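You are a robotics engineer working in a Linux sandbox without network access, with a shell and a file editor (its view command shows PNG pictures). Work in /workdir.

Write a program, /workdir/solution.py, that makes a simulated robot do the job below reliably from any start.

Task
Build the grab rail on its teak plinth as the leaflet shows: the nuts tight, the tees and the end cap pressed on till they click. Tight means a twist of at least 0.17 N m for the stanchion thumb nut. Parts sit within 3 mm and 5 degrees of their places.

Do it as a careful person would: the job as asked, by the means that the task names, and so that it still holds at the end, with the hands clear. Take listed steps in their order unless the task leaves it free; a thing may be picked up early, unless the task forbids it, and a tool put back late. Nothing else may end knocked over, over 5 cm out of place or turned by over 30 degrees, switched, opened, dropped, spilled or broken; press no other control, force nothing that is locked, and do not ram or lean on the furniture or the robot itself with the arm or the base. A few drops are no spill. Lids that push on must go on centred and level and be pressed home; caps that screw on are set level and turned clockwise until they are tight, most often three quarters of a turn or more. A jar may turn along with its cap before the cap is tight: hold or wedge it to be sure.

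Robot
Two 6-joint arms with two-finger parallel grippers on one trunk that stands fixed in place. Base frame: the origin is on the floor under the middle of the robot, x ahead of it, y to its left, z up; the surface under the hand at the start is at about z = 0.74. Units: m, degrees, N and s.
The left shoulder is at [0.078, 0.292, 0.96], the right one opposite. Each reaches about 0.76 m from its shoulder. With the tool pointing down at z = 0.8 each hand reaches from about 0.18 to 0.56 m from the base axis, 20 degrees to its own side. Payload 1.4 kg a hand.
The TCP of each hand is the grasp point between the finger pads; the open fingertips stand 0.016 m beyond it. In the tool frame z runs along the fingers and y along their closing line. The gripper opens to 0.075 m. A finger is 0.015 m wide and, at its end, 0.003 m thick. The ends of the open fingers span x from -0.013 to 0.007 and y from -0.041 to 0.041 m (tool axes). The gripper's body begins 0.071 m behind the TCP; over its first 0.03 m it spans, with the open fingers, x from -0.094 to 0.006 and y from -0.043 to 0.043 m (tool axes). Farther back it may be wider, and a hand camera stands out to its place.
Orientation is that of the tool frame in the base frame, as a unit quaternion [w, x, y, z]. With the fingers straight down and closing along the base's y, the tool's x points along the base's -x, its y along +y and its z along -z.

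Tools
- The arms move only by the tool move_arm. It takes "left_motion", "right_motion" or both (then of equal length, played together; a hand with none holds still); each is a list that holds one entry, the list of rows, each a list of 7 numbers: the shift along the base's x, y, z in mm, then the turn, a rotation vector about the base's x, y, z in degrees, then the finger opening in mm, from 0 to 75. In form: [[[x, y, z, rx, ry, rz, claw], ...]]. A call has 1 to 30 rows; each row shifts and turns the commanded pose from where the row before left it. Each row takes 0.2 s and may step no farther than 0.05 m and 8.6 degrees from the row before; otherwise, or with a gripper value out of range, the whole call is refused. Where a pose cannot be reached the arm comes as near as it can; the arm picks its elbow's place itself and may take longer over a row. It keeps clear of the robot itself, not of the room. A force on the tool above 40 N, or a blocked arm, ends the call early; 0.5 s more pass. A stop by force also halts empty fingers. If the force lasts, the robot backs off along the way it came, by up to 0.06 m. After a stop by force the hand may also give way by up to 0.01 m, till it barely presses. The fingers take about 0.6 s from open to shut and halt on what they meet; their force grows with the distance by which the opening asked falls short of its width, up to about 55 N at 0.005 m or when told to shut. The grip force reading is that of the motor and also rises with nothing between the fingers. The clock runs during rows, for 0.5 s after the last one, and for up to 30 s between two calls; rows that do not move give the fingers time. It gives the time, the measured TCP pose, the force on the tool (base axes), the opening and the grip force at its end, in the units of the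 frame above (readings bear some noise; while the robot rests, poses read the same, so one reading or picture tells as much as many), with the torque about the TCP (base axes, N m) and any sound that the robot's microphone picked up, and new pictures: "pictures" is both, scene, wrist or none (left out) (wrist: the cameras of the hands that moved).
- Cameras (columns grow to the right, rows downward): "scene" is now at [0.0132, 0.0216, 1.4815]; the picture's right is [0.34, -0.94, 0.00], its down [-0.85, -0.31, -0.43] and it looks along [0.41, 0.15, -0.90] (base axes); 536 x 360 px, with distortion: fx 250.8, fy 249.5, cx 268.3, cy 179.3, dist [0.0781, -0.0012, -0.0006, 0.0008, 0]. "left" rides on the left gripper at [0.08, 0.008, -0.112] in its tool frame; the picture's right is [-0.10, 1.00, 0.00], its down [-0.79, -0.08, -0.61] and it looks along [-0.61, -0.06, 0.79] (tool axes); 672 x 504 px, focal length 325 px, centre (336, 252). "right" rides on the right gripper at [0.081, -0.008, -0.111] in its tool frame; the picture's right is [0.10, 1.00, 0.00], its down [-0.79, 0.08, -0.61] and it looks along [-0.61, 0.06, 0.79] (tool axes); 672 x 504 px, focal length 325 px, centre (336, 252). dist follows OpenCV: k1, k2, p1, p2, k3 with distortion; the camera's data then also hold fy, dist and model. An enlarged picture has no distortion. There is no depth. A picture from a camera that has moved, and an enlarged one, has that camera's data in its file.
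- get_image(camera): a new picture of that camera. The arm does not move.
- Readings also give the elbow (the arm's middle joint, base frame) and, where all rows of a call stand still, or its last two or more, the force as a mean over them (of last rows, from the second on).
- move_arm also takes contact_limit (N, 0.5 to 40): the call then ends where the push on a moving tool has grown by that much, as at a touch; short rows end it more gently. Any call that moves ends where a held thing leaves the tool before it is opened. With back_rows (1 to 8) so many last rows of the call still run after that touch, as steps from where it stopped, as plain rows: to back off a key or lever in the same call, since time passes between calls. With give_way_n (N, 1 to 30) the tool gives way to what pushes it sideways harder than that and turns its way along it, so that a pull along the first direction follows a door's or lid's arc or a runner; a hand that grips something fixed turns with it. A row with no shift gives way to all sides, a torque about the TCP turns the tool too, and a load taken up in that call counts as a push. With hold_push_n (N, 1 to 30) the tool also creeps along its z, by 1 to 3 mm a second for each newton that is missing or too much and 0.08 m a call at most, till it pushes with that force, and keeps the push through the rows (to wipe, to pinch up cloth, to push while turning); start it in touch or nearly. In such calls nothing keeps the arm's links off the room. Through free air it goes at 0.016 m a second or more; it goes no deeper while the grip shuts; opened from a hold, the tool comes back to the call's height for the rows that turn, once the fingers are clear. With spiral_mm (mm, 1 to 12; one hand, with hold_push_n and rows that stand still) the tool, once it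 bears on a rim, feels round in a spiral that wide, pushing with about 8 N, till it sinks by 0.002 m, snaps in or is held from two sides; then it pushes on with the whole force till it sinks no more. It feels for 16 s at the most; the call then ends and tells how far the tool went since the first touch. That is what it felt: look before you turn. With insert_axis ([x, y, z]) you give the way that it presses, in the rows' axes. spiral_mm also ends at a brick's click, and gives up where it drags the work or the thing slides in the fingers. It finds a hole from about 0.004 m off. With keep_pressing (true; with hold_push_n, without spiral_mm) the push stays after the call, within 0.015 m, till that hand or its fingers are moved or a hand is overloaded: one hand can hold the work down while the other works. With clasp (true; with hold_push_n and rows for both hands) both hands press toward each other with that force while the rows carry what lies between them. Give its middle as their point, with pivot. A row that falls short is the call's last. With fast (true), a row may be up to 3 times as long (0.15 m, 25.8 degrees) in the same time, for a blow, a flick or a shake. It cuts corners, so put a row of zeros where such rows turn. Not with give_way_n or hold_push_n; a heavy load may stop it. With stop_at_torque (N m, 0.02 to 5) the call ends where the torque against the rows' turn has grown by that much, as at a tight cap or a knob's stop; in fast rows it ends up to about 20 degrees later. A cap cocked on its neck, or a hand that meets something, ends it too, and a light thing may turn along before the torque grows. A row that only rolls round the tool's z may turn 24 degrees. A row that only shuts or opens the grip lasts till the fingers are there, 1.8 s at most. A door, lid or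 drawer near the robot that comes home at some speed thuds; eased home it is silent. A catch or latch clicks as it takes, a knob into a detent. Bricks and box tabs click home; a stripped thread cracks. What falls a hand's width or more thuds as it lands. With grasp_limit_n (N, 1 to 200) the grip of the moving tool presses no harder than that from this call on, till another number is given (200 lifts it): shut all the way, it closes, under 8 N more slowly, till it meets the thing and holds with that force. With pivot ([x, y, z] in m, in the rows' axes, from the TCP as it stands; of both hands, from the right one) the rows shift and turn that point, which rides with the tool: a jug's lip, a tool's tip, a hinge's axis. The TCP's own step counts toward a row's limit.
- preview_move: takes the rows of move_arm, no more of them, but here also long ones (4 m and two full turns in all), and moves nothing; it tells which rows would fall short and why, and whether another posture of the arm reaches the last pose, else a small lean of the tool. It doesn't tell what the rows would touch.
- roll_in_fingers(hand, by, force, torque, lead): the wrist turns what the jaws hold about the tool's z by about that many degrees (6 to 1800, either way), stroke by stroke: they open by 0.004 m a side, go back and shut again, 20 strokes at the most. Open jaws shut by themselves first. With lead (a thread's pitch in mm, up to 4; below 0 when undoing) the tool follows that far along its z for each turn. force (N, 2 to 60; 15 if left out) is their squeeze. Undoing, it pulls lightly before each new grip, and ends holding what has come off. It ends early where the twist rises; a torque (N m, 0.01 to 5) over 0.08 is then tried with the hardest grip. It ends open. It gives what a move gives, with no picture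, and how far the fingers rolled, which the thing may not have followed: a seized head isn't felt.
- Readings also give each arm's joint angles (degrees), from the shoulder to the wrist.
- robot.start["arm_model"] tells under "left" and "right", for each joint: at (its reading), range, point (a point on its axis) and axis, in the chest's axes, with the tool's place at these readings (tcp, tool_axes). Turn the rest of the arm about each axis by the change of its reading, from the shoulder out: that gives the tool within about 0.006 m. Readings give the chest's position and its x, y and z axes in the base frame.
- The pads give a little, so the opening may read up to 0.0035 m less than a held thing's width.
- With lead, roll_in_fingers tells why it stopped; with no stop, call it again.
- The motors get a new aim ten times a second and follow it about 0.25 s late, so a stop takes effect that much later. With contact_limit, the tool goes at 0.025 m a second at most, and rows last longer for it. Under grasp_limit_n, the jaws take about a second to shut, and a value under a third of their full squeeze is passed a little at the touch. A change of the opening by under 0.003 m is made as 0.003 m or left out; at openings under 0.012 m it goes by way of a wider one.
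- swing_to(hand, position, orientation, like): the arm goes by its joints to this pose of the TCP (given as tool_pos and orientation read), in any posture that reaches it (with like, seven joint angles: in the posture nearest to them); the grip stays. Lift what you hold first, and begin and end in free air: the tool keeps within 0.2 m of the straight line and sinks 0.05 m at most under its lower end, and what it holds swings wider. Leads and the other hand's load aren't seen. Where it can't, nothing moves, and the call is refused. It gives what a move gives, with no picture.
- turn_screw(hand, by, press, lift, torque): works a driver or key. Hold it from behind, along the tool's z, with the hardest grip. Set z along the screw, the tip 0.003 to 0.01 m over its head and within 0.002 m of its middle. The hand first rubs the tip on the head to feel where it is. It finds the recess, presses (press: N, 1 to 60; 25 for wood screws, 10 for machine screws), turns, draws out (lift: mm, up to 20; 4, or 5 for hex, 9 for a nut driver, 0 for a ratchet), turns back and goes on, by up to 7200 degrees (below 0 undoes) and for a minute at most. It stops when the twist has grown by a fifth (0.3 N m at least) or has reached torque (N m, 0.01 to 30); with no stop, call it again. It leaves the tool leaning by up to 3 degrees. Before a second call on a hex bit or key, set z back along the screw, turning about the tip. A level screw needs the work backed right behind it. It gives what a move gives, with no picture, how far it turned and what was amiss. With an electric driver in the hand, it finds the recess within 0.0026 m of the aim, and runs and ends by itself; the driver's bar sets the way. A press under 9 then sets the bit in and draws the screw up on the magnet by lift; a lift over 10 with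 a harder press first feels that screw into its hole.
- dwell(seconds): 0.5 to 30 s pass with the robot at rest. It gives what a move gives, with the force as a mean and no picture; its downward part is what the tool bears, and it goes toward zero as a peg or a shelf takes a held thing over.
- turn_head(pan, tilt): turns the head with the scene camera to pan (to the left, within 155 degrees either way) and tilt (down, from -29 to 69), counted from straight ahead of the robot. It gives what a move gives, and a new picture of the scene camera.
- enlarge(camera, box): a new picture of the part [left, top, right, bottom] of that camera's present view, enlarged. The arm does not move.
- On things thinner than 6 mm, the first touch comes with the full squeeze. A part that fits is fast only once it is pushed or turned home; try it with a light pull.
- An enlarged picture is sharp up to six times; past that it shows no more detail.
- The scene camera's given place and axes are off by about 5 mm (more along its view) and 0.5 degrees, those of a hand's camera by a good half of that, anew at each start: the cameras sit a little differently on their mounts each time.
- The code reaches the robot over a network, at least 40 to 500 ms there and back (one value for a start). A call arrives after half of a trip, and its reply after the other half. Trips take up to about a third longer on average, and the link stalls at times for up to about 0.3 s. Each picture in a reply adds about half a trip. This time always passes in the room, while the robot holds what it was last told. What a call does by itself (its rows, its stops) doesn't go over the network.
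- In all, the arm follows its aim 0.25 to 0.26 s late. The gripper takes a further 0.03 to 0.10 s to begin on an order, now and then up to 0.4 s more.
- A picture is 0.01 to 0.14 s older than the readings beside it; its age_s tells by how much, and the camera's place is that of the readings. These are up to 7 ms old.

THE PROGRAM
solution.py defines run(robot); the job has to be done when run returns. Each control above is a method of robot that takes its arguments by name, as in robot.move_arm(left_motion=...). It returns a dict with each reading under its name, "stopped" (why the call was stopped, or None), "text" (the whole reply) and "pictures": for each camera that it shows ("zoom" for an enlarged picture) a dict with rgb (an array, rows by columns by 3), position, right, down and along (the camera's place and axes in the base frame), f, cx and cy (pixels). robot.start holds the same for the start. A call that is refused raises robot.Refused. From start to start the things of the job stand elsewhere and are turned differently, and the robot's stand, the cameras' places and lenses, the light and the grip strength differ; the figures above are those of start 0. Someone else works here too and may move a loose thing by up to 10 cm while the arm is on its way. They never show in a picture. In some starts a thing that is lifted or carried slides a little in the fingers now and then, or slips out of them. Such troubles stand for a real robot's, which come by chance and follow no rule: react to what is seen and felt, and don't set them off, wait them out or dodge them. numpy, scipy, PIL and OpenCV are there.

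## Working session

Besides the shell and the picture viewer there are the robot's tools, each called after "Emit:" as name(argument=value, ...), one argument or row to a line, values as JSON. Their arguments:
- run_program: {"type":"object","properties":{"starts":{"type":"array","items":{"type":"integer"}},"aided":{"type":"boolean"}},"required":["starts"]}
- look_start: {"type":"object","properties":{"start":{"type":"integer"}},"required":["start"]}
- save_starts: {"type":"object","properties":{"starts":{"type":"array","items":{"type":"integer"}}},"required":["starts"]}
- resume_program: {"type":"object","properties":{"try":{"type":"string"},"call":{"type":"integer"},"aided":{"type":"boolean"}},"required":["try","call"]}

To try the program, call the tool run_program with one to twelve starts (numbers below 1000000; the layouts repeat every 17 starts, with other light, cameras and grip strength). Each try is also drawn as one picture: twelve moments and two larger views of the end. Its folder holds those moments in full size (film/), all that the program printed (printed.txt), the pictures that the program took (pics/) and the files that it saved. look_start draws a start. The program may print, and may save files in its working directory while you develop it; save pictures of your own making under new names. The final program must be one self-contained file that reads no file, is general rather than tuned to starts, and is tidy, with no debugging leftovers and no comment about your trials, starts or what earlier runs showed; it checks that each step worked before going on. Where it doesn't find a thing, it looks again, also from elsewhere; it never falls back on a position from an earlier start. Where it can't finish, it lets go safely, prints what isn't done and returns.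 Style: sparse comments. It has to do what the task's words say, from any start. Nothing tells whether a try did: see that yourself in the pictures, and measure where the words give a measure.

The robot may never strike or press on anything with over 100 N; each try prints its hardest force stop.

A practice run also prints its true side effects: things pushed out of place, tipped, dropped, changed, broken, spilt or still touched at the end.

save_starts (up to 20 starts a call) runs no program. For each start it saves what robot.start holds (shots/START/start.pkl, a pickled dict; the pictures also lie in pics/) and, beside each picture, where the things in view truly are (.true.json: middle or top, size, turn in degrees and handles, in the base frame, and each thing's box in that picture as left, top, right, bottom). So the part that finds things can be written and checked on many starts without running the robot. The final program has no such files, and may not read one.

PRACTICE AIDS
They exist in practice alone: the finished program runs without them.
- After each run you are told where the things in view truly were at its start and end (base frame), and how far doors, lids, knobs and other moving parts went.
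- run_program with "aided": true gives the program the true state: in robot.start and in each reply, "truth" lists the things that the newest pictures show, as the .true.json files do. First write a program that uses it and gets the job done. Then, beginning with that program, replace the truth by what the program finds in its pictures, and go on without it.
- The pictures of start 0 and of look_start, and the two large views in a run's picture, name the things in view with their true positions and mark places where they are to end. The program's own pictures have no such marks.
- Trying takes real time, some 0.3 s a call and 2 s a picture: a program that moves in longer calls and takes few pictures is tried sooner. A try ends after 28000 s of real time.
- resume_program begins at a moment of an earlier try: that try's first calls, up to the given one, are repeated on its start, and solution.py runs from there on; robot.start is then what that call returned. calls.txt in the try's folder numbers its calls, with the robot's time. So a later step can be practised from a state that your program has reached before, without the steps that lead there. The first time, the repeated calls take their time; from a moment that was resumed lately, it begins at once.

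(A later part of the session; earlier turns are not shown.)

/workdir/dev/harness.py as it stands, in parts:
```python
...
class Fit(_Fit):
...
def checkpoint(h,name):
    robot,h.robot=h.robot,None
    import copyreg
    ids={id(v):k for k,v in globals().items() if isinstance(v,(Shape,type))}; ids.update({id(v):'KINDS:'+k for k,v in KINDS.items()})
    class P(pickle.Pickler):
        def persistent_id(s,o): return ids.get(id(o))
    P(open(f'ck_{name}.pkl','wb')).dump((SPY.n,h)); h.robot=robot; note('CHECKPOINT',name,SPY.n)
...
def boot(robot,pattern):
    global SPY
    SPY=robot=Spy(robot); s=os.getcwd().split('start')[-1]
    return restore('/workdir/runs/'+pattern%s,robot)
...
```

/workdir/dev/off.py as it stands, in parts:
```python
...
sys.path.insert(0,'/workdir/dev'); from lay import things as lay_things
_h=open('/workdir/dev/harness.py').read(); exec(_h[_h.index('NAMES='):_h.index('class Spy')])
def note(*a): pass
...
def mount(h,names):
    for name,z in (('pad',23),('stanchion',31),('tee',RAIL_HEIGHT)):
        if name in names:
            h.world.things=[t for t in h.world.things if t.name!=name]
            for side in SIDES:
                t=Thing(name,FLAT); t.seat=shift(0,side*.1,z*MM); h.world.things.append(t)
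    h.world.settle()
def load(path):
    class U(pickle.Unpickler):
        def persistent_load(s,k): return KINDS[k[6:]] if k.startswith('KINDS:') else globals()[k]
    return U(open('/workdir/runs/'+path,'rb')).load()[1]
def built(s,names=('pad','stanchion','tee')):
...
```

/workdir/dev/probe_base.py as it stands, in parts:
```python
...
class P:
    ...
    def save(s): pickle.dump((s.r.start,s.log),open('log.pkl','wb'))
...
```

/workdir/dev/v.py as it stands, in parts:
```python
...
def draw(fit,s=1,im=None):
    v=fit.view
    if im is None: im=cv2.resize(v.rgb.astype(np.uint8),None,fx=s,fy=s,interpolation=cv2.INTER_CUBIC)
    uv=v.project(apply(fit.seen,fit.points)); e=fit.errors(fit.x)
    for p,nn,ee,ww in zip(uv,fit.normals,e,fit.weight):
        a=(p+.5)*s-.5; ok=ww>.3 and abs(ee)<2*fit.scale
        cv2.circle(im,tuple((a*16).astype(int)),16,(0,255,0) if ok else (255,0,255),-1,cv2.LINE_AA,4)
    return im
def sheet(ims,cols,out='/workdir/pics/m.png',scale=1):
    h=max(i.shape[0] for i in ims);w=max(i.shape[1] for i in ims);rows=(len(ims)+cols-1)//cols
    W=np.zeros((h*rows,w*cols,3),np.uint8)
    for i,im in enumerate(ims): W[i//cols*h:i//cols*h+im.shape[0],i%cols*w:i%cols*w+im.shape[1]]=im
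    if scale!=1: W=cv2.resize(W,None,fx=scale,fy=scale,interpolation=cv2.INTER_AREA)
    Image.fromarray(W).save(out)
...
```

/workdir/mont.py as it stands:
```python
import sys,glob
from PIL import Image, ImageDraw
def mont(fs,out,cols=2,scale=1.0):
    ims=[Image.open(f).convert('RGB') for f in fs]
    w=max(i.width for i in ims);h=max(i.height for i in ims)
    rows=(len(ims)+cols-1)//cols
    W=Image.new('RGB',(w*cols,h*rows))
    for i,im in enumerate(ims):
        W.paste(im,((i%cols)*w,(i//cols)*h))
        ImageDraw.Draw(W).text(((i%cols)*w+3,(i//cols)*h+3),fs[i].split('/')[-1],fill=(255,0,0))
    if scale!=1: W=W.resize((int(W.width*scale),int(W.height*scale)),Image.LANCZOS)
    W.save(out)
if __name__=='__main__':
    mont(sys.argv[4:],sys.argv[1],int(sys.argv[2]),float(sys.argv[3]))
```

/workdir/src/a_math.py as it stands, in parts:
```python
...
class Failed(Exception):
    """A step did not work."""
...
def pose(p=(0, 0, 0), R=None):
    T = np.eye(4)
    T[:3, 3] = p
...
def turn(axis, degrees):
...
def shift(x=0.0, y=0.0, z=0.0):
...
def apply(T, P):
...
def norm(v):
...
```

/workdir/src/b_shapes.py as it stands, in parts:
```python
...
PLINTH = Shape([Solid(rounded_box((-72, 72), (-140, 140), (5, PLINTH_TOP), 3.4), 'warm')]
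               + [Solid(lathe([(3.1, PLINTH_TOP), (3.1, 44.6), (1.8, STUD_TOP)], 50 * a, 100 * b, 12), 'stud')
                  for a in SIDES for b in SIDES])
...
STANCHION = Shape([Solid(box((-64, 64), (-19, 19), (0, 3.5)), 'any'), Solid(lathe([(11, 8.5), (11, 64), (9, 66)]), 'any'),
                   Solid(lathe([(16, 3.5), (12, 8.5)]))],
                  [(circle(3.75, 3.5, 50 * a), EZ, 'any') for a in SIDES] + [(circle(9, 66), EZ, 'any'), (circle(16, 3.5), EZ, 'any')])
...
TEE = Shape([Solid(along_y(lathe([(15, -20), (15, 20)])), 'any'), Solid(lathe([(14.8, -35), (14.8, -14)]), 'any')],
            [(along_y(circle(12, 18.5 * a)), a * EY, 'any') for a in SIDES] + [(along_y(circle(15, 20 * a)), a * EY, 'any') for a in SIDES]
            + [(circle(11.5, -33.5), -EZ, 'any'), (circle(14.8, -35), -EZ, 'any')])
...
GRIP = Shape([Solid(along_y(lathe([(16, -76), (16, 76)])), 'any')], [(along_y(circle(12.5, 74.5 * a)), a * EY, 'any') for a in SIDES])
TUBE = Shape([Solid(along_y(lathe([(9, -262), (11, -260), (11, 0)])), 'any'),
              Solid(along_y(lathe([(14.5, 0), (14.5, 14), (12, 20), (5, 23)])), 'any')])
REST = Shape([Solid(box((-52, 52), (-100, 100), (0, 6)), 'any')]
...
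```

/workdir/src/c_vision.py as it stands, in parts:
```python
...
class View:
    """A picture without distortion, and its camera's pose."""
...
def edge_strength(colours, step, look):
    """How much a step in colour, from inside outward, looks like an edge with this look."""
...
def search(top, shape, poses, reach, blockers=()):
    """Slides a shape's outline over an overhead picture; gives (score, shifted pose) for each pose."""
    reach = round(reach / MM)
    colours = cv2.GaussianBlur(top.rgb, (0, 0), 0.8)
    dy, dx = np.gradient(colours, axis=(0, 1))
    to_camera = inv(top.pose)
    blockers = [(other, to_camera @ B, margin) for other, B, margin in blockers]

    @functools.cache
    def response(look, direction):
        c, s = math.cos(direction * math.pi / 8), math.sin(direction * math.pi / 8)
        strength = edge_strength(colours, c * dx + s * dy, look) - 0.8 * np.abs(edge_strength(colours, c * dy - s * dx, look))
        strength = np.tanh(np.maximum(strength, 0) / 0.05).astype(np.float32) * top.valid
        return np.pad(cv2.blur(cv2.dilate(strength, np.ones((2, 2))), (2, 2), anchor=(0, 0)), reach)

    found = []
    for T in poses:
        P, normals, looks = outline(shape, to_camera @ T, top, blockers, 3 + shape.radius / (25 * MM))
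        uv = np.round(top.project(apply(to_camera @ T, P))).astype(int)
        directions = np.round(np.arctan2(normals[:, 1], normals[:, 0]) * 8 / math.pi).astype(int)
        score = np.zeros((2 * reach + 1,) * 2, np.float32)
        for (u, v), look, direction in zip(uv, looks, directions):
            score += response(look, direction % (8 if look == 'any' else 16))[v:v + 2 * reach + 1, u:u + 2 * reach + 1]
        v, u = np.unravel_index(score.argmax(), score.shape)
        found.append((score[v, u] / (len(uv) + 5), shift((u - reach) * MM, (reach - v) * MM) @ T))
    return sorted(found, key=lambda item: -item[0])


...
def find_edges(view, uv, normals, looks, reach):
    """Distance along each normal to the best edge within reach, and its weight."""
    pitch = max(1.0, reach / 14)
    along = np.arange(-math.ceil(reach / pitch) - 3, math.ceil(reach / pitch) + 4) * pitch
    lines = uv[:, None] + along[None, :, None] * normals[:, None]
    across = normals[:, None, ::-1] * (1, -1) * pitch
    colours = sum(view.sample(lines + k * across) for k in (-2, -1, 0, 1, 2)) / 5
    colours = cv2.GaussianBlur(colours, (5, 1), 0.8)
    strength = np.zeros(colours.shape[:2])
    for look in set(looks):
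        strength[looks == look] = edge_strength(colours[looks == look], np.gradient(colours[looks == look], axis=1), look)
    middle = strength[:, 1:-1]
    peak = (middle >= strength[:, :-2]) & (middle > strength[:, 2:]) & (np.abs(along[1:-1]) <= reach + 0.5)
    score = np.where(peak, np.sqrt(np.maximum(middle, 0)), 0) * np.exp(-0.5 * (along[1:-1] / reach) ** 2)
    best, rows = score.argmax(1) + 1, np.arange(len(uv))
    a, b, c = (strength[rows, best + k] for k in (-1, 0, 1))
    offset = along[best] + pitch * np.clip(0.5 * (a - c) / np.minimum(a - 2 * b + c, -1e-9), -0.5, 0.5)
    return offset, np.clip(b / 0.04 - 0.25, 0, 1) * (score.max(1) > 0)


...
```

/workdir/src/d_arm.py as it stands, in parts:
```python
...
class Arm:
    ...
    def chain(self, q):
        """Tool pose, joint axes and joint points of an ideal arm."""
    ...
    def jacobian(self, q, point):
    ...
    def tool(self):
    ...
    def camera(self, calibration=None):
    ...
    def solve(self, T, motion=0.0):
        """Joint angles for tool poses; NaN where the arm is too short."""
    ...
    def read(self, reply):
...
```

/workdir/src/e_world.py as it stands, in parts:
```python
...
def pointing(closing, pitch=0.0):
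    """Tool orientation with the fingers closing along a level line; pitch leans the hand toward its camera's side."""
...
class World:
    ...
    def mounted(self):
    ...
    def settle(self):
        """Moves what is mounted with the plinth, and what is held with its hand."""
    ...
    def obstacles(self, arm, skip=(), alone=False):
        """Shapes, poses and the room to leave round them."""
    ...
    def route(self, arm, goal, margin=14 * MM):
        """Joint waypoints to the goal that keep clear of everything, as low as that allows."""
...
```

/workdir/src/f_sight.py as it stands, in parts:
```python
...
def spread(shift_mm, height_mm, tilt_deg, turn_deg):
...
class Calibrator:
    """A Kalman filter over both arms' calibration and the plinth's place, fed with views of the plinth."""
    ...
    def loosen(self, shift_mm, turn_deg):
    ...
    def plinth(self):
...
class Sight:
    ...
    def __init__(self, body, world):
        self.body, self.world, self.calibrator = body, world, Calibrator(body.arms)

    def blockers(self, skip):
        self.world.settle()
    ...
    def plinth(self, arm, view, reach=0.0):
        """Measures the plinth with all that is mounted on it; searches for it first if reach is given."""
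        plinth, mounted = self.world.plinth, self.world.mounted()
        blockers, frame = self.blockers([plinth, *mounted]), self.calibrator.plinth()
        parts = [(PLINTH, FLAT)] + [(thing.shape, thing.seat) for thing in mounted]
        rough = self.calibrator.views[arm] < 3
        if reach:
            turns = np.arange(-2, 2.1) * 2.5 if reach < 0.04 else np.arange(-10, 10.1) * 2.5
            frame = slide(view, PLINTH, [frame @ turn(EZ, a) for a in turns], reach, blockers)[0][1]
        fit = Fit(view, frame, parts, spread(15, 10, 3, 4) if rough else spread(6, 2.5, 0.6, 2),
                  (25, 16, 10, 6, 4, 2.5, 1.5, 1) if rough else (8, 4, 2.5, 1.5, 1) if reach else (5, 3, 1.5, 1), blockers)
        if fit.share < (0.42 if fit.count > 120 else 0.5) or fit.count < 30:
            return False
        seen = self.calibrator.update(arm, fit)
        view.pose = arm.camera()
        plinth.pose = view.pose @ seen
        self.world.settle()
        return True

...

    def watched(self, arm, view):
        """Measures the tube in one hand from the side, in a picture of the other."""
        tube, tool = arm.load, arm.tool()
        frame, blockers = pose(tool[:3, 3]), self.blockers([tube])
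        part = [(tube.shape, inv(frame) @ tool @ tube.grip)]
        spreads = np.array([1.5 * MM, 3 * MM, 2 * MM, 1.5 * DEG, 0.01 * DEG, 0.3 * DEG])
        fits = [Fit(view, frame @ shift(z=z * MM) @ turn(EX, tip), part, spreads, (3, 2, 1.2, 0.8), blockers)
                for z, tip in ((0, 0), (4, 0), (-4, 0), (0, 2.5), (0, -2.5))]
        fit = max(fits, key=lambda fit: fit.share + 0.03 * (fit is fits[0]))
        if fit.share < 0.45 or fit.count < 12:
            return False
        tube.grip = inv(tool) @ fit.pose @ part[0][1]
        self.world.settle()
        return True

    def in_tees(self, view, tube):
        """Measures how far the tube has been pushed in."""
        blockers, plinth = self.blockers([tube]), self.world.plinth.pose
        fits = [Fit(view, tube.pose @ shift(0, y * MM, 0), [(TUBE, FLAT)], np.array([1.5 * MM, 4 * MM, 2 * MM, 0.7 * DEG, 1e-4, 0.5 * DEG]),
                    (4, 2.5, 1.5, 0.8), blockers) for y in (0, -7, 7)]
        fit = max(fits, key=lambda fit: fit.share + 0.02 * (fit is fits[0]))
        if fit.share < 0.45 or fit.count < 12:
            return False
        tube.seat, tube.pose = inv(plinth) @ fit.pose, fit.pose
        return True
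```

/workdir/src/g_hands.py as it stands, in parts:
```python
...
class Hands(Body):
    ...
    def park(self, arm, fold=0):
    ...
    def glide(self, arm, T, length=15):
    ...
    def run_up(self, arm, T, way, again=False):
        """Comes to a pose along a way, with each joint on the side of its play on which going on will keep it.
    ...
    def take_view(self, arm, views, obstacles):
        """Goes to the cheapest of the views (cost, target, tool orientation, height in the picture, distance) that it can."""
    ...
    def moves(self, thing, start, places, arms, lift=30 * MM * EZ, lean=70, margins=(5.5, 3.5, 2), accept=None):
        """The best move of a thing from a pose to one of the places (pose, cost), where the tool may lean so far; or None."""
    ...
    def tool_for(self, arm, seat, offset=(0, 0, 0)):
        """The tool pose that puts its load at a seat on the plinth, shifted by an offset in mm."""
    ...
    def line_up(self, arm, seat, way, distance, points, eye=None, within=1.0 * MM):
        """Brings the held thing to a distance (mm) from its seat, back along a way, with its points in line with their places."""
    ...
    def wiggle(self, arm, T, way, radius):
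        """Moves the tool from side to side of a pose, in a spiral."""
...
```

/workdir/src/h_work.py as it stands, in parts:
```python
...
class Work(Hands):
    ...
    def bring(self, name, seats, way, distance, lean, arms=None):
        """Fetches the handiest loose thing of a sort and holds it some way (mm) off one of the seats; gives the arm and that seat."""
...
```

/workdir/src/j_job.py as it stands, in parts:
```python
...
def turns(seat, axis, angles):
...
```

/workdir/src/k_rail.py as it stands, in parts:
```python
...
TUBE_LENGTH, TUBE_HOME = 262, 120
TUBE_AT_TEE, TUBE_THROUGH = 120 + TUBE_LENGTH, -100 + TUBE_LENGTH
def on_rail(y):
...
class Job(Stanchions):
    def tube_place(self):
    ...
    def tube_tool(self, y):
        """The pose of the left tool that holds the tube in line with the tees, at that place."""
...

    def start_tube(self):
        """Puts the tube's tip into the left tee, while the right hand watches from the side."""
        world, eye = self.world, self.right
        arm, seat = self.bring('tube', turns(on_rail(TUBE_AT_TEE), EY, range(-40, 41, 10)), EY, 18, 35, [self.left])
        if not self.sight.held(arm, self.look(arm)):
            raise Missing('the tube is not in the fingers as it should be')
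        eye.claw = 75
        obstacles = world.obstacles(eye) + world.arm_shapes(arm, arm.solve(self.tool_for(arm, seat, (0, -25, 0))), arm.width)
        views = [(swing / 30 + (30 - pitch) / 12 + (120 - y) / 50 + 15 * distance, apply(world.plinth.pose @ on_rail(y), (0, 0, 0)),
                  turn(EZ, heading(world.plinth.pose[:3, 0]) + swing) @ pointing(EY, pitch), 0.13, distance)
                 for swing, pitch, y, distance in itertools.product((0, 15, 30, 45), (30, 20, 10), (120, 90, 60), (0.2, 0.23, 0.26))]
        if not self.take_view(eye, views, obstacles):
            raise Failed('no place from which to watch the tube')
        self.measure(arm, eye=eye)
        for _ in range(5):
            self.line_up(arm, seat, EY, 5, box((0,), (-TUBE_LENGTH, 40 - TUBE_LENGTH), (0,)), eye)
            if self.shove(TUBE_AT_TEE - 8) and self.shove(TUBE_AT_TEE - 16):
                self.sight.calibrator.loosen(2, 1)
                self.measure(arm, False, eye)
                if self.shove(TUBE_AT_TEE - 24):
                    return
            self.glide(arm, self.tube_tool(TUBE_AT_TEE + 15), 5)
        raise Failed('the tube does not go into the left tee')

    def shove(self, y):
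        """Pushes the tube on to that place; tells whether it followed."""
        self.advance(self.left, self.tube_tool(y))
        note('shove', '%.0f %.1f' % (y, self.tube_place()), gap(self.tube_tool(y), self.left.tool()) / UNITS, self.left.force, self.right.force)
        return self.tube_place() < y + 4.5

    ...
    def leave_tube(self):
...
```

```bash
cd /workdir; cp -r src bak/src_3; python3 - <<'E'
import re
p='src/f_sight.py'; s=open(p).read()
s=s.replace("""        self.body, self.world, self.calibrator = body, world, Calibrator(body.arms)
""","""        self.body, self.world, self.calibrator = body, world, Calibrator(body.arms)
        self.sights = [EX, EZ]
""")
s=s.replace("""            return False
        thing.pose = T
        return True
""","""            return False
        # The tube's ends hardly show from so near.
        thing.pose = T @ shift(y=(inv(T) @ thing.pose)[1, 3] * (thing.name == 'tube'))
        return True
""")
a=s.index("    def watched("); b=s.index("    def in_tees(")
s=s[:a]+'''    def rod(self, view, tube, y, across, reach):
        """Searches for the tube across its axis in one direction, turning it about its point y, and then along it (mm)."""
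        axis, blockers = tube.pose[:3, 1], self.blockers([tube])
        normal = np.cross(across, axis) / norm(np.cross(across, axis))
        frame = pose(apply(tube.pose, (0, y * MM, 0)), np.c_[np.cross(axis, normal), axis, normal])
        part, spreads = [(TUBE, inv(frame) @ tube.pose)], np.array([3 * MM, 2 * MM, 1e-6, 1e-6, 1e-6, 1.5 * DEG])
        for starts in ([shift(x * MM) @ turn(EZ, tip) for x in (0, -5, 5, -10, 10) for tip in (0, -3, 3)],
                       [shift(y=along * MM) for along in sorted(range(-reach, reach + 1, 4), key=abs)]):
            fits = [Fit(view, frame @ start, part, spreads, (3, 2, 1.2, 0.8), blockers) for start in starts]
            fit = max(fits, key=lambda fit: fit.count * (1.5 - 0.5 / max(fit.share, 0.1)) + (fit is fits[0]))
            frame = fit.pose
        return frame @ part[0][1] if fit.share > 0.45 and fit.count > 12 else None

    def watched(self, arm, view):
        """Measures the tube in one hand in a picture of the other, in the direction that the view before could not tell."""
        tube = arm.load
        sight = (apply(tube.pose, (0, -220 * MM, 0)) - view.pose[:3, 3]) * (1, 0, 1)
        sight /= norm(sight)
        self.sights = [self.sights[abs(sight @ self.sights[1]) < 0.92], sight]
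        T = self.rod(view, tube, -220, self.sights[0] if abs(sight @ self.sights[0]) < 0.92 else np.cross(sight, EY), 20)
        if T is not None:
            tube.grip = inv(arm.tool()) @ T
            self.world.settle()
        return T is not None

'''+s[b:]
s=s.replace("self.sights[abs(sight @ self.sights[1]) < 0.92]","self.sights[int(abs(sight @ self.sights[1]) < 0.92)]")
open(p,'w').write(s)

p='src/k_rail.py'; s=open(p).read()
a=s.index("    def start_tube("); b=s.index("    def shove(")
s=s[:a]+'''    def watch_tube(self, slant):
        """Measures the tube's tip and the left tee with the right hand, looking about so many degrees from above."""
        world, eye, views = self.world, self.right, []
        for swing, pitch, y, distance in itertools.product(range(0, 81, 20), range(-30, 41, 10), (130, 90), (0.19, 0.23, 0.27)):
            R = turn(EZ, swing) @ pointing(EY, pitch)
            sight = R[:3, :3] @ eye.mount[:3, :3] @ (0, -0.35, 0.94)
            cost = abs(math.degrees(math.atan2(sight[0], -sight[2])) - slant) / 10 + 3 * abs(sight[1]) + 15 * distance + (130 - y) / 50
            views.append((cost, (world.plinth.pose @ on_rail(y))[:3, 3], pose(R=world.plinth.pose[:3, :3]) @ R, 0.37, distance))
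        eye.claw = 75
        if not self.take_view(eye, views, world.obstacles(eye)):
            raise Failed('no place from which to watch the tube')
        self.measure(self.left, eye=eye)

    def start_tube(self):
        """Puts the tube's tip into the left tee, while the right hand watches."""
        arm, seat = self.bring('tube', turns(on_rail(TUBE_AT_TEE), EY, range(-40, 41, 10)), EY, 25, 35, [self.left])
        self.watch_tube(55)
        for _ in range(4):
            self.run_up(arm, self.tool_for(arm, seat, (0, 10, 0)), -self.world.plinth.pose[:3, 1])
            self.watch_tube(55)
            self.watch_tube(-5)
            self.line_up(arm, seat, EY, 6, box((0,), (-TUBE_LENGTH, 40 - TUBE_LENGTH), (0,)), self.right)
            if not self.shove(TUBE_AT_TEE - 8):
                self.wiggle(arm, self.tube_tool(TUBE_AT_TEE - 5), EY, 4.5 * MM)
            if self.shove(TUBE_AT_TEE - 12) and self.shove(TUBE_AT_TEE - 20) and self.shove(TUBE_AT_TEE - 28):
                self.sight.calibrator.loosen(2, 1)
                self.measure(arm, False, self.right)
                if self.tube_place() < TUBE_AT_TEE - 20:
                    return
            self.glide(arm, self.tube_tool(TUBE_AT_TEE + 20), 5)
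        raise Failed('the tube does not go into the left tee')

'''+s[b:]
open(p,'w').write(s)
p='dev/harness.py'; s=open(p).read()
s+='''
_restore2=restore
def restore(path,robot):
    h=_restore2(path,robot); h.sight.__dict__.setdefault('sights',[EX,EZ]); return h
'''
open(p,'w').write(s)
E
cat > /tmp/t10.py <<'E'
exec(open('/workdir/dev/off.py').read())
np.set_printoptions(precision=0,suppress=True,linewidth=200)
for s in range(17):
    h=built(s); w=h.world; t=w.all('tube')[0]; t0=time.time()
    seats=turns(on_rail(TUBE_AT_TEE), EY, range(-40, 41, 10))
    m=h.moves(t,t.pose,[(w.plinth.pose@x,0) for x in seats],[h.left],w.plinth.pose[:3,1]*25*MM,35)
    if not m: print(s,'no move'); continue
    a=h.left; a.load=t; t.grip=inv(m.grasp.tool); a.claw=a.width=21; a.q=a.solve(shift(y=.02)@m.place@m.grasp.tool); w.settle()
    out=[]
    def travel(arm,q): w.route(arm,q); arm.q=q
    h.travel=travel
    def measure(arm,eye=None):
        d=(w.plinth.pose@on_rail(130))[:3,3]-eye.camera()[:3,3]; out.append((round(math.degrees(math.atan2(d[0],-d[2]))),round(math.degrees(math.asin(d[1]/norm(d)))),round(norm(d)*1e3)))
    h.measure=measure
    try: h.watch_tube(55); h.watch_tube(-5)
    except Failed as e: out.append(str(e))
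    T=m.place@m.grasp.tool
    print(s,w.plinth.pose[:2,3]*1e3,'y',m.grasp.tool[1,3].round(3),'z',T[:3,2]*100,'x',T[:3,0]*100,out,'%.1f'%(time.time()-t0))
E
python3 /tmp/t10.py
```

```text
0 [344. 137.] y -0.115 z [ 18.   8. -98.] x [  -4. -100.   -9.] [(56, 24, 285), (17, 56, 230)] 0.4
1 [355.  25.] y -0.109 z [ 34.  -9. -94.] x [  3. 100.  -8.] [(57, 14, 195), (8, 47, 190)] 0.3
2 [298. 108.] y -0.111 z [-17.   9. -98.] x [  2. 100.   9.] [(55, 29, 206), (8, 47, 190)] 0.4
3 [331.  89.] y -0.11 z [-17.   2. -98.] x [10. 99. -0.] [(57, 24, 206), (14, 46, 230)] 0.3
4 [298. 114.] y -0.113 z [ 34.  -9. -94.] x [  -3. -100.    8.] [(55, 29, 206), (8, 47, 230)] 0.3
5 [417. 147.] y -0.115 z [ 34.  16. -93.] x [  2. -99. -16.] [(50, 33, 270), (15, 56, 270)] 0.4
6 [298.  66.] y -0.111 z [ 17.   9. -98.] x [ -2. 100.   9.] [(55, 29, 206), (8, 47, 230)] 0.4
7 [429.  27.] y -0.109 z [ -2. -17. -98.] x [ 12.  98. -17.] [(58, 8, 195), (15, 45, 230)] 0.3
8 [319.  79.] y -0.11 z [-17.  -0. -98.] x [ -0. 100.  -0.] [(57, 14, 195), (8, 47, 190)] 0.3
9 [298.  73.] y -0.111 z [  -0.    9. -100.] x [ -0. 100.   9.] [(55, 29, 206), (6, 45, 216)] 0.4
10 [394. 134.] y -0.115 z [ 17.   8. -98.] x [  -0. -100.   -9.] [(56, 25, 285), (14, 56, 230)] 0.3
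11 [293. 118.] y -0.11 z [-34.  -0. -94.] x [ -0. 100.  -0.] [(55, 29, 206), (8, 47, 230)] 3.7
12 [381.  47.] y -0.109 z [   0.   -9. -100.] x [ -2. 100.  -9.] [(57, 14, 195), (7, 47, 190)] 0.3
13 [297.  94.] y -0.135 z [-34.  17. -93.] x [ 6. 98. 16.] [(55, 27, 246), (8, 54, 221)] 4.0
14 [353. 140.] y -0.115 z [ 17.   9. -98.] x [   3. -100.   -9.] [(55, 28, 246), (11, 57, 230)] 0.4
15 [410. 136.] y -0.115 z [  -1.    9. -100.] x [  7. -99.  -9.] [(54, 30, 246), (5, 63, 224)] 0.4
16 [323. -28.] y -0.109 z [  1. -17. -98.] x [ -5.  98. -17.] [(57, 16, 195), (3, 37, 230)] 0.3
```

```bash
cd /workdir; python3 - <<'E'
p='src/f_sight.py'; s=open(p).read()
s=s.replace("np.array([3 * MM, 2 * MM, 1e-6, 1e-6, 1e-6, 1.5 * DEG])","np.array([3 * MM, 2 * MM if reach else 1e-6, 1e-6, 1e-6, 1e-6, 1.5 * DEG])")
s=s.replace("np.cross(sight, EY), 20)","np.cross(sight, EY), 20 * int(sight[0] > 0.6))")
open(p,'w').write(s)
p='dev/harness.py'; s=open(p).read()
s+='''
def staged(h,steps):
    try:
        for name,f in steps: f(); checkpoint(h,name)
    except BaseException:
        checkpoint(h,'fail'); raise
'''
open(p,'w').write(s)
E
cat > solution.py <<'E'
import glob,traceback
for _f in sorted(glob.glob('/workdir/src/*.py'))+['/workdir/dev/harness.py']: exec(compile(open(_f).read(),_f,'exec'))
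def run(robot):
    h=boot(robot,'036_start%s/ck_tees.pkl')
    def a(): h.start_tube(); h.left.busy=True
    def z():
        h.leave_tube(); h.left.busy=False
        for a in h.arms: h.park(a)
        h.robot.turn_head(pan=0,tilt=58)
    staged(h,[('started',a),('grip',h.hold_grip),('tube',h.push_tube),('cap',h.set_cap),('end',z)])
E
```

```text
(no output)
```

Emit:
resume_program(
  try="036_start1",
  call=629,
  aided=true,
)

```text
start 1: the program crashed; ended at 1387 s after 19 calls; force stops 0; side effects: wj rail is still touched; picture: runs/038_start1/film.png
truly, at the start (base frame, m): teak plinth middle [0.355, 0.025, 0.763], turned -90.0 degrees; stanchion pad middle [0.345, 0.222, 0.744], turned -91.0 degrees; rail stanchion middle [0.341, 0.292, 0.773], turned -84.0 degrees; stanchion pad middle [0.324, -0.204, 0.744], turned -103.0 degrees; rail stanchion middle [0.338, -0.282, 0.773], turned -93.0 degrees; leather grip middle [0.532, 0.015, 0.769], turned 176.0 degrees; grab rail tube middle [0.475, 0.027, 0.764], turned 176.0 degrees; tee fitting middle [0.57, 0.338, 0.755], turned 41.0 degrees; tee fitting middle [0.445, -0.162, 0.755], turned -105.0 degrees; stanchion thumb nut middle [0.445, 0.344, 0.747], turned -58.0 degrees; stanchion thumb nut middle [0.653, 0.214, 0.747], turned -174.0 degrees; stanchion thumb nut middle [0.565, -0.311, 0.747], turned 158.0 degrees; stanchion thumb nut middle [0.548, -0.124, 0.747], turned -65.0 degrees; rail end cap middle [0.442, -0.264, 0.753], turned 65.0 degrees; tube rest middle [0.504, 0.017, 0.755], turned -94.0 degrees; teal vinyl pleat middle [0.29, -0.418, 0.756], turned 0.0 degrees
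truly, at the end (base frame, m): teak plinth middle [0.355, 0.025, 0.763], turned -90.0 degrees; stanchion pad middle [0.354, 0.125, 0.767], turned -90.0 degrees; rail stanchion middle [0.354, 0.125, 0.804], turned -90.0 degrees; stanchion pad middle [0.354, -0.074, 0.767], turned -90.0 degrees; rail stanchion middle [0.354, -0.074, 0.804], turned -90.0 degrees; leather grip middle [0.532, 0.015, 0.769], turned 176.0 degrees; grab rail tube middle [0.352, 0.299, 0.843], turned 1.0 degrees; tee fitting middle [0.354, 0.125, 0.842], turned 90.0 degrees; tee fitting middle [0.355, -0.073, 0.842], turned 91.0 degrees; stanchion thumb nut middle [0.405, 0.125, 0.782], turned -111.0 degrees; stanchion thumb nut middle [0.305, 0.125, 0.782], turned 137.0 degrees; stanchion thumb nut middle [0.405, -0.075, 0.782], turned -137.0 degrees; stanchion thumb nut middle [0.305, -0.075, 0.782], turned -77.0 degrees; tube rest middle [0.503, 0.017, 0.755], turned -94.0 degrees; grab rail leaflet middle [0.693, -0.063, 0.873], turned -90.0 degrees
Traceback (most recent call last):
  File "solution.py", line 10, in run
    staged(h,[('started',a),('grip',h.hold_grip),('tube',h.push_tube),('cap',h.set_cap),('end',z)])
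    ~~~~~~^^^^^^^^^^^^^^^^^^^^^^^^^^^^^^^^^^^^^^^^^^^^^^^^^^^^^^^^^^^^^^^^^^^^^^^^^^^^^^^^^^^^^^^^^
  File "/workdir/dev/harness.py", line 102, in staged
    for name,f in steps: f(); checkpoint(h,name)
                         ~^^
  File "solution.py", line 5, in a
    def a(): h.start_tube(); h.left.busy=True
             ~~~~~~~~~~~~^^
  File "/workdir/src/k_rail.py", line 42, in start_tube
    self.watch_tube(-5)
    ~~~~~~~~~~~~~~~^^^^
  File "/workdir/src/k_rail.py", line 33, in watch_tube
    self.measure(self.left, eye=eye)
    ~~~~~~~~~~~~^^^^^^^^^^^^^^^^^^^^
  File "/workdir/dev/harness.py", line 63, in _m
    v=_measure(h,arm,*a,**k); P=nearest_truth(h.world.plinth)
  File "/workdir/src/g_hands.py", line 240, in measure
    raise Missing(f'the {arm.load.name} is not in the fingers as it should be')
<run_path>.Missing: the tube is not in the fingers as it should be
```

```bash
cd /workdir; grep -v "fit tube" runs/038_start1/notes.txt; grep "fit tube" runs/038_start1/notes.txt | tail -17;  python3 mont.py pics/m.png 2 1 $(ls runs/038_start1/fits/*.jpg | tail -4)
```

```text
[635 1360s]    run 1 [-0.6  0.   0.6] [ -5.  19. -25.  -8.  -4.   2.]
[637 1364s] pick tube [-1.7 -0.1 -0.1] [ 0.5 -0.7  0.2] [ 37.3  65.3  51.3  61.3  89.9 -58.1]
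[643 1376s]    fit plinth share 0.65 n 280 [ 4.1 -0.  -0.9] [ 1.  -0.2 -0.2]
[643 1376s]    TRUTH left tube rel [-6.2 -2.3  3.8] plinth [-7.   0.9  1.8] yaw -90
[644 1380s]    run 1 [-9.5 -0.1 -7.7] [  2. -54.  75. -88.  50. -35.]
[646 1381s]    fit plinth share 0.69 n 303 [ 3.1  1.1 -0.7] [0.6 0.1 0. ]
[646 1381s]    TRUTH left tube rel [-10.1  -3.    6.8] plinth [-3.1 -1.1  2.1] yaw -90
[648 1386s]    fit plinth share 0.73 n 306 [-2.1  3.7  0.8] [-0.  -0.1 -0.1]
[648 1386s] CHECKPOINT fail 648
[646 1381s]    fit tube share 0.46 n 30 [-0.   0.8  0. ] [-0.  -0.  -0.1]
[648 1386s]    fit tube share 0.37 n 13 [-0. -0. -0.] [-0.  -0.   0.7]
[648 1386s]    fit tube share 0.26 n 9 [ 0.6 -0.   0. ] [ 0.  -0.  -0.9]
[648 1386s]    fit tube share 0.25 n 9 [ 0.6 -0.   0. ] [ 0.  -0.  -0.4]
[648 1386s]    fit tube share 0.36 n 13 [ 2.7 -0.   0. ] [ 0.   0.  -0.7]
[648 1386s]    fit tube share 0.17 n 6 [0.1 0.  0. ] [-0.  -0.   0.1]
[648 1386s]    fit tube share 0.15 n 5 [ 1.2 -0.   0. ] [ 0.   0.  -0.1]
[648 1386s]    fit tube share 0.40 n 14 [-0.4 -0.  -0. ] [ 0.  -0.  -0.6]
[648 1386s]    fit tube share 0.28 n 10 [ 0.7 -0.   0. ] [ 0.  -0.  -0.5]
[648 1386s]    fit tube share 0.26 n 9 [-1.3  0.  -0. ] [ 0.  0. -0.]
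[648 1386s]    fit tube share 0.36 n 14 [-1.4 -0.  -0. ] [-0.  -0.   0.1]
[648 1386s]    fit tube share 0.15 n 6 [-0.6  0.  -0. ] [-0.  0.  0.]
[648 1386s]    fit tube share 0.20 n 7 [ 0.6 -0.   0. ] [ 0.   0.  -0.3]
[648 1386s]    fit tube share 0.44 n 15 [-0. -0. -0.] [-0.  -0.   0.3]
[648 1386s]    fit tube share 0.36 n 12 [ 1.3 -0.   0. ] [ 0.   0.  -0.5]
[648 1386s]    fit tube share 0.41 n 14 [-0.3  0.  -0. ] [ 0.  -0.  -0.5]
[648 1386s]    fit tube share 0.44 n 15 [-0.1 -0.  -0. ] [-0.  -0.   0.2]
```

View /workdir/pics/m.png

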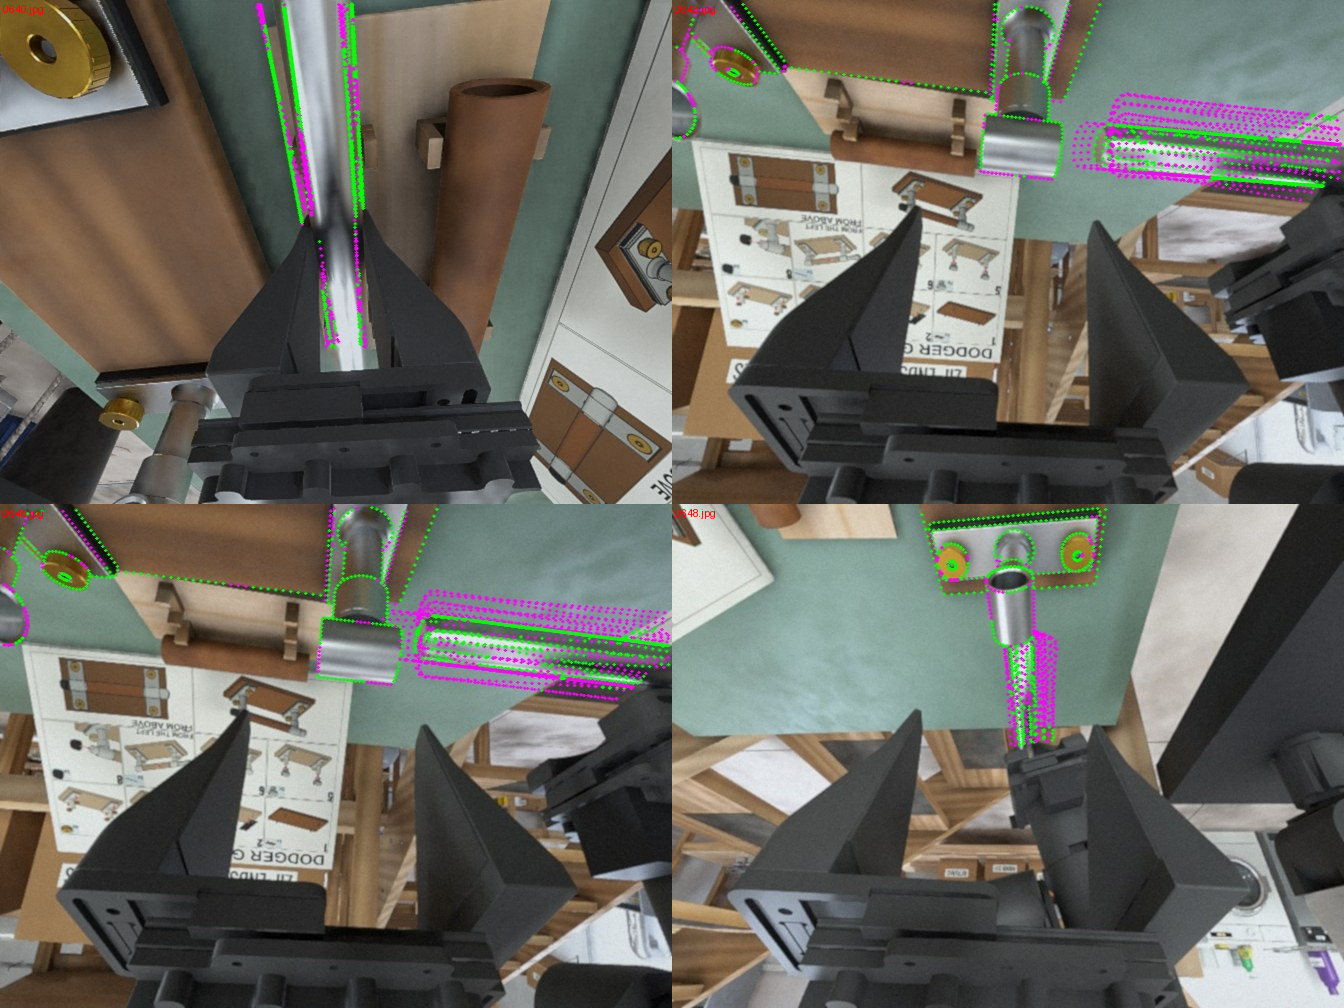

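```bash
cd /workdir; ls runs/038_start1/pics/*.png | tail -5; python3 - <<'E'
from PIL import Image
import glob
f=sorted(glob.glob('/workdir/runs/038_start1/pics/*right.png'))[-3:]
W=Image.new('RGB',(1400,1000))
W.paste(Image.open(f[0]).crop((300,60,672,240)).resize((930,450),Image.BICUBIC),(0,0))
W.paste(Image.open(f[1]).crop((300,60,672,240)).resize((930,450),Image.BICUBIC),(0,460))
W.paste(Image.open(f[2]).crop((285,20,400,270)).resize((460,1000),Image.BICUBIC),(935,0))
W.save('/workdir/pics/m.png')
E
```

```text
runs/038_start1/pics/698_left.png
runs/038_start1/pics/702_left.png
runs/038_start1/pics/705_right.png
runs/038_start1/pics/708_right.png
runs/038_start1/pics/710_right.png
```

View /workdir/pics/m.png

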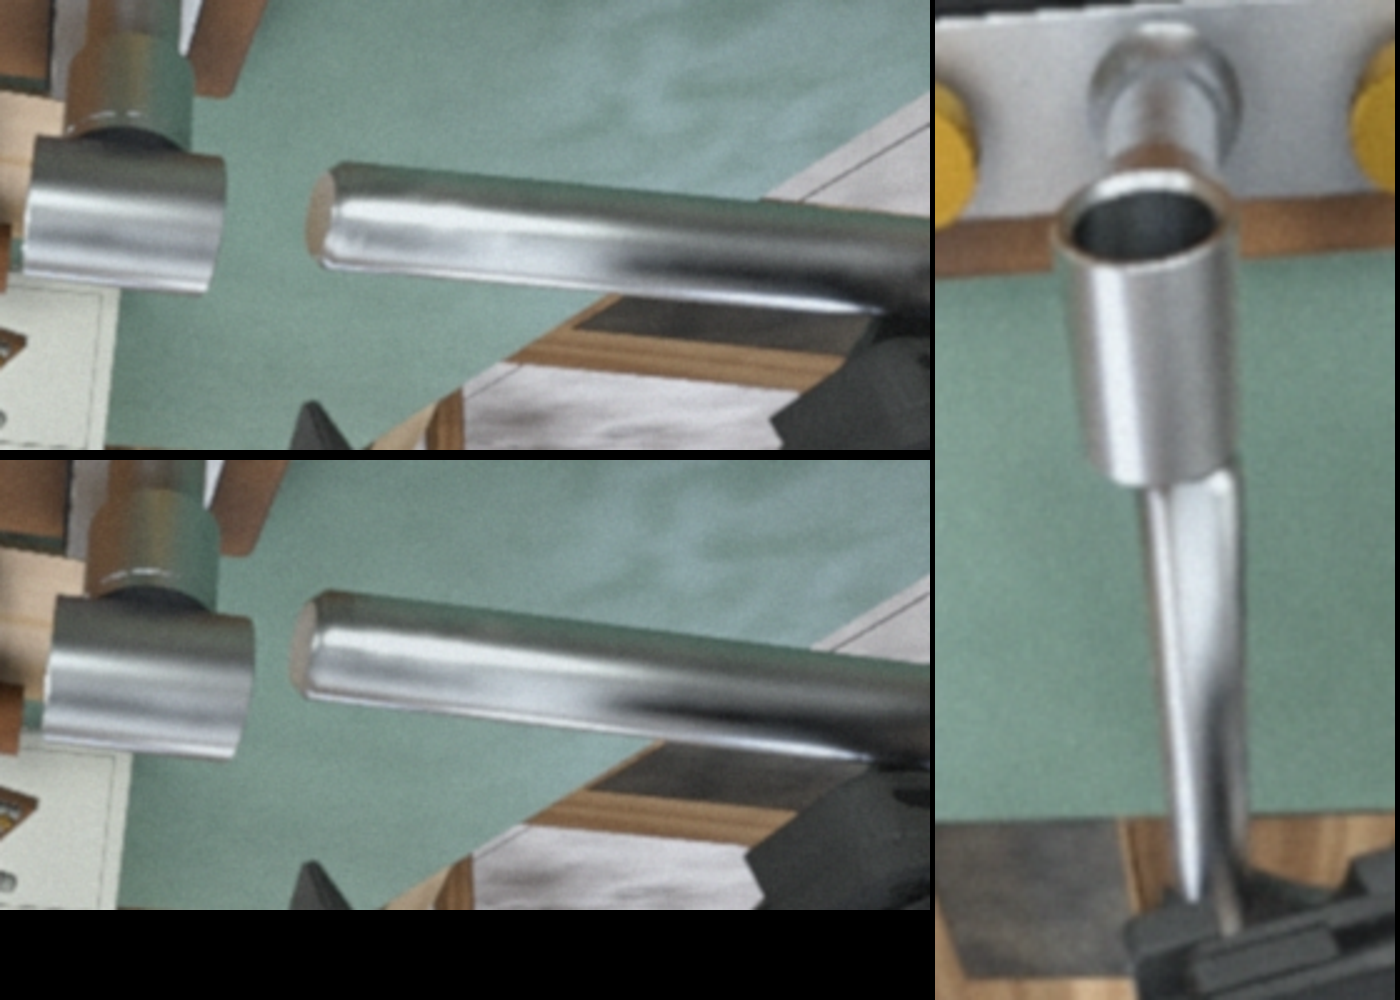

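```bash
cd /workdir; python3 - <<'E'
p='src/c_vision.py'; s=open(p).read()
s=s.replace("""    best, rows = score.argmax(1) + 1, np.arange(len(uv))
""","""    # Chrome shows stripes that are stronger than its outline; beyond the outline there is only background.
    beyond = np.pad(colours, ((0, 0), (0, 1), (0, 0)), 'edge')[:, 3:]
    score *= np.where(looks[:, None] == 'chrome', 1 / (1 + (edge_strength(beyond, beyond - colours[:, -1:], 'any') / 0.1) ** 2), 1)
    best, rows = score.argmax(1) + 1, np.arange(len(uv))
""")
s=s.replace("(8 if look == 'any' else 16)","(8 if look in ('any', 'chrome') else 16)")
open(p,'w').write(s)
p='src/b_shapes.py'; s=open(p).read()
s=s.replace("""(11, -260), (11, 0)])), 'any'),""","""(11, -260), (11, 0)])), 'chrome'),""").replace("(5, 23)])), 'any')])","(5, 23)])), 'chrome')])")
open(p,'w').write(s)
E
cat > /tmp/a2.py <<'E'
exec(open('/workdir/dev/off.py').read())
np.set_printoptions(precision=1,suppress=True,linewidth=200)
def pic(f):
    d=json.load(open(f+'.json')); d['rgb']=np.array(Image.open(f+'.png'))[...,:3]; return View(d)
ims=[]
for look in ('any','chrome'):
  for sol in TUBE.solids+TEE.solids+STANCHION.solids[1:2]: sol.look=look
  for n in (705,708,710):
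    h=load('038_start1/ck_fail.pkl'); v=pic(f'/workdir/runs/038_start1/pics/{n}_right'); a=h.right; w=h.world
    T=v.pose@inv(a.mount)
    for _ in range(8):
        now=a.chain(a.q)[0]; a.q=a.q+np.linalg.solve(a.jacobian(a.q,now[:3,3]),gap(now,T)*.8)
    v.pose=a.camera(); h.sight.plinth(a,v)
    blk=h.sight.blockers([w.plinth,*w.mounted()])
    f=Fit(v,w.plinth.pose,[(PLINTH,FLAT)]+[(t.shape,t.seat) for t in w.mounted()],spread(1,1,.3,.3),(3,1.5,1),blk)
    im=draw(f,3)
    tube=h.left.load; tube.grip=inv(h.left.tool())@w.plinth.pose@on_rail(TUBE_AT_TEE+(25 if n==705 else 12))
    T=h.sight.rod(v,(w.settle(),tube)[1],-220,EZ if n<710 else np.array([.82,0,-.57]),20*(n<710))
    print(look,n,'%.2f'%f.share,T is not None and gap(w.plinth.pose@on_rail(TUBE_AT_TEE)@shift(y=-.262),T@shift(y=-.262))/UNITS)
    if T is not None:
        f=Fit(v,T,[(TUBE,FLAT)],[1e-6]*6,(.8,),h.sight.blockers([tube])); im=draw(f,3,im); print(f.share)
    ims.append(im[180:720,900:1800] if n<710 else np.rot90(im[0:900,760:1300]))
sheet([ims[i] for i in (0,3,1,4,2,5)],2,scale=.8)
E
python3 /tmp/a2.py
```

```text
any 705 0.68 [-0.  25.  -7.1  0.3  0.  -0. ]
0.6557170383851317
any 708 0.68 [  0.   14.3 -13.8   0.7  -0.    0. ]
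0.8571428571428571
any 710 0.74 [-8.2 12.   5.7 -0.6  0.  -0.9]
0.4592765044265737
chrome 705 0.67 [-0.  25.1 -6.9 -1.2 -0.   0. ]
0.5942028985507246
chrome 708 0.68 [  0.   14.3 -13.6   0.6  -0.   -0. ]
0.8311688311688312
chrome 710 0.74 [-8.2 12.   5.7 -0.6  0.  -0.9]
0.4595532844412244
```

View /workdir/pics/m.png

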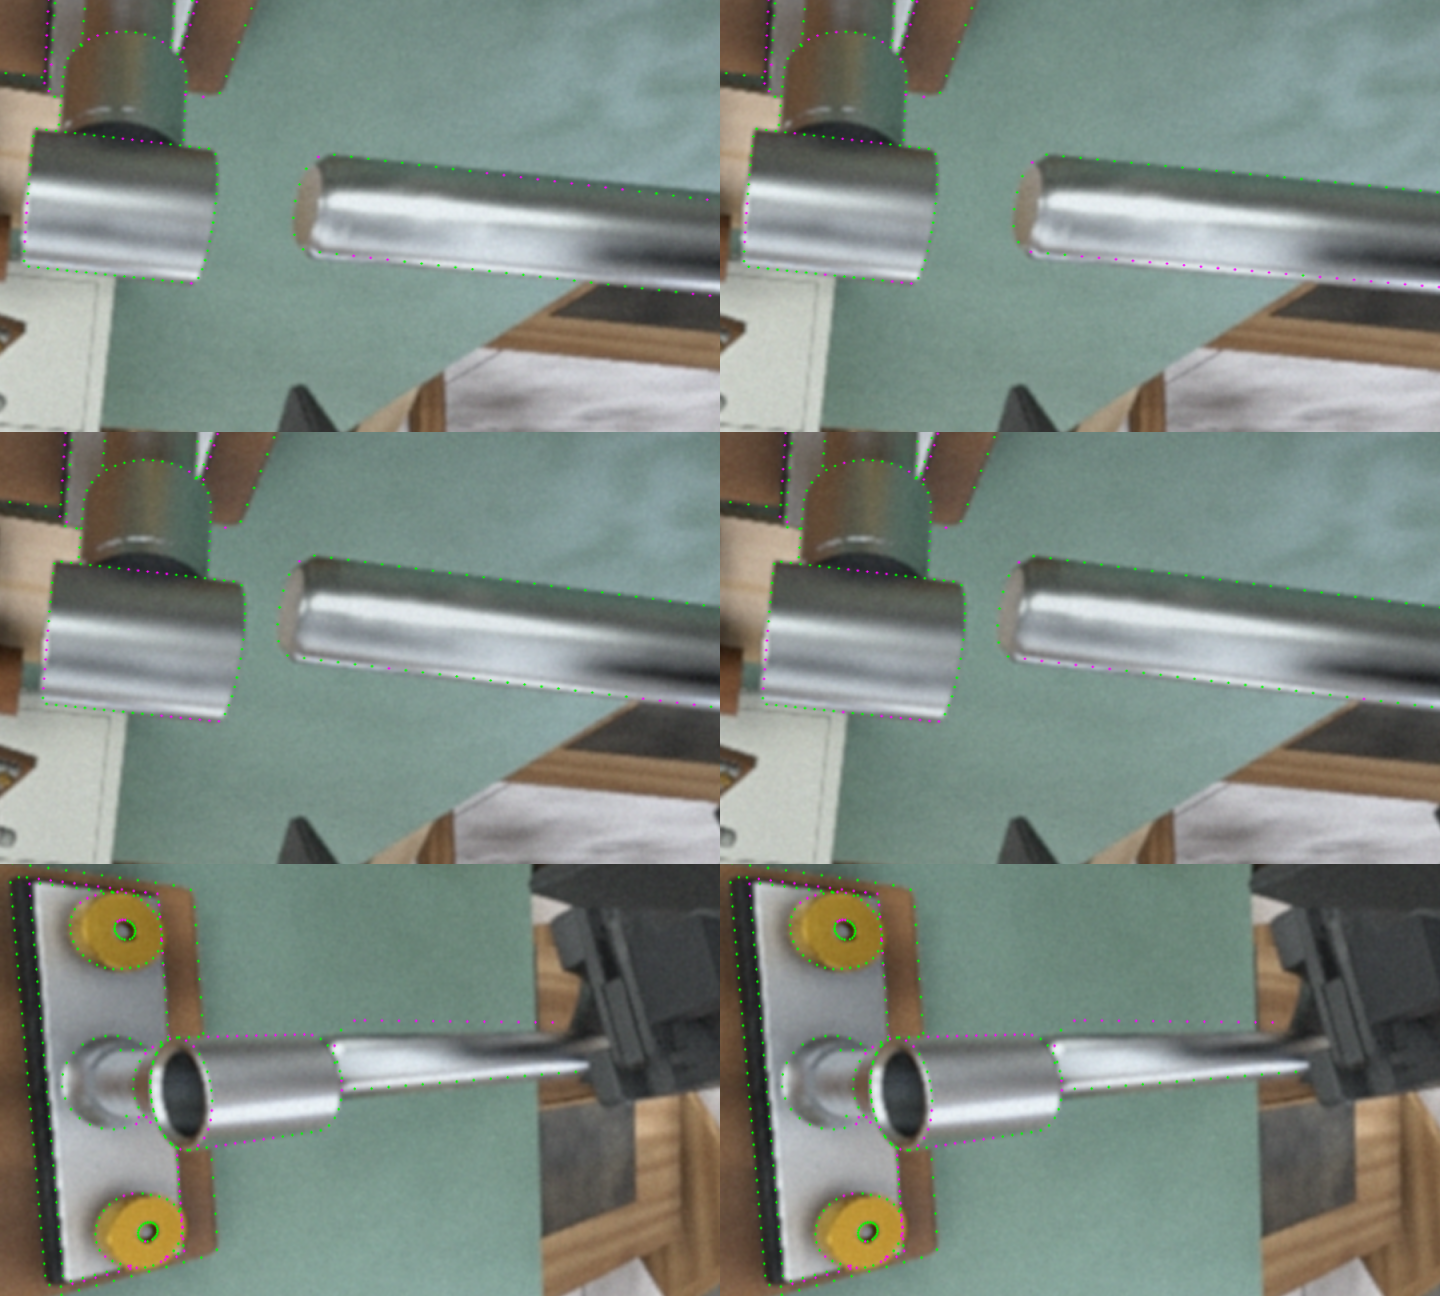

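```bash
cd /workdir; cp bak/src_3/c_vision.py bak/src_3/b_shapes.py src/; cat runs/038_start1/lag.txt; cat > /tmp/a3.py <<'E'
exec(open('/workdir/dev/off.py').read())
np.set_printoptions(precision=2,suppress=True,linewidth=200)
h=load('038_start1/ck_fail.pkl'); a=h.left
print(a.force,a.torque,a.width)
J=a.jacobian(a.q,a.load.middle)
print('per N',J[2]/STIFFNESS/DEG,'aim-q',(a.aim-a.q)/DEG,'db',a.sides*DEAD_BAND/DEG,'excess',(a.aim-a.q-a.sides*DEAD_BAND)/DEG)
print(a.q/DEG)
E
python3 /tmp/a3.py
```

```text
l - 1 37.2 63.315 47.505 66.994 89.913 -58.398 1.0 1.0 1.0 -1.0 1.0 1.0 0.186 0.793 0.167 -0.294 0.401 0.363
l tube 1 7.789 -3.115 141.766 21.994 92.921 -84.511 1.0 1.0 -1.0 1.0 1.0 1.0 0.259 0.063 -1.174 -0.514 0.941 -0.006
[-3.4  0.8 -2.6] [ 0.01 -0.02 -0.04] 21.4
per N [-0.   -0.18 -0.19 -0.19  0.12 -0.04] aim-q [ 0.24  0.05 -1.1  -0.51  0.97  0.01] db [ 0.24  0.6  -0.42  0.37  0.44  0.34] excess [ 0.   -0.55 -0.68 -0.88  0.53 -0.33]
[  7.81  -3.1  141.7   21.99  92.89 -84.53]
```

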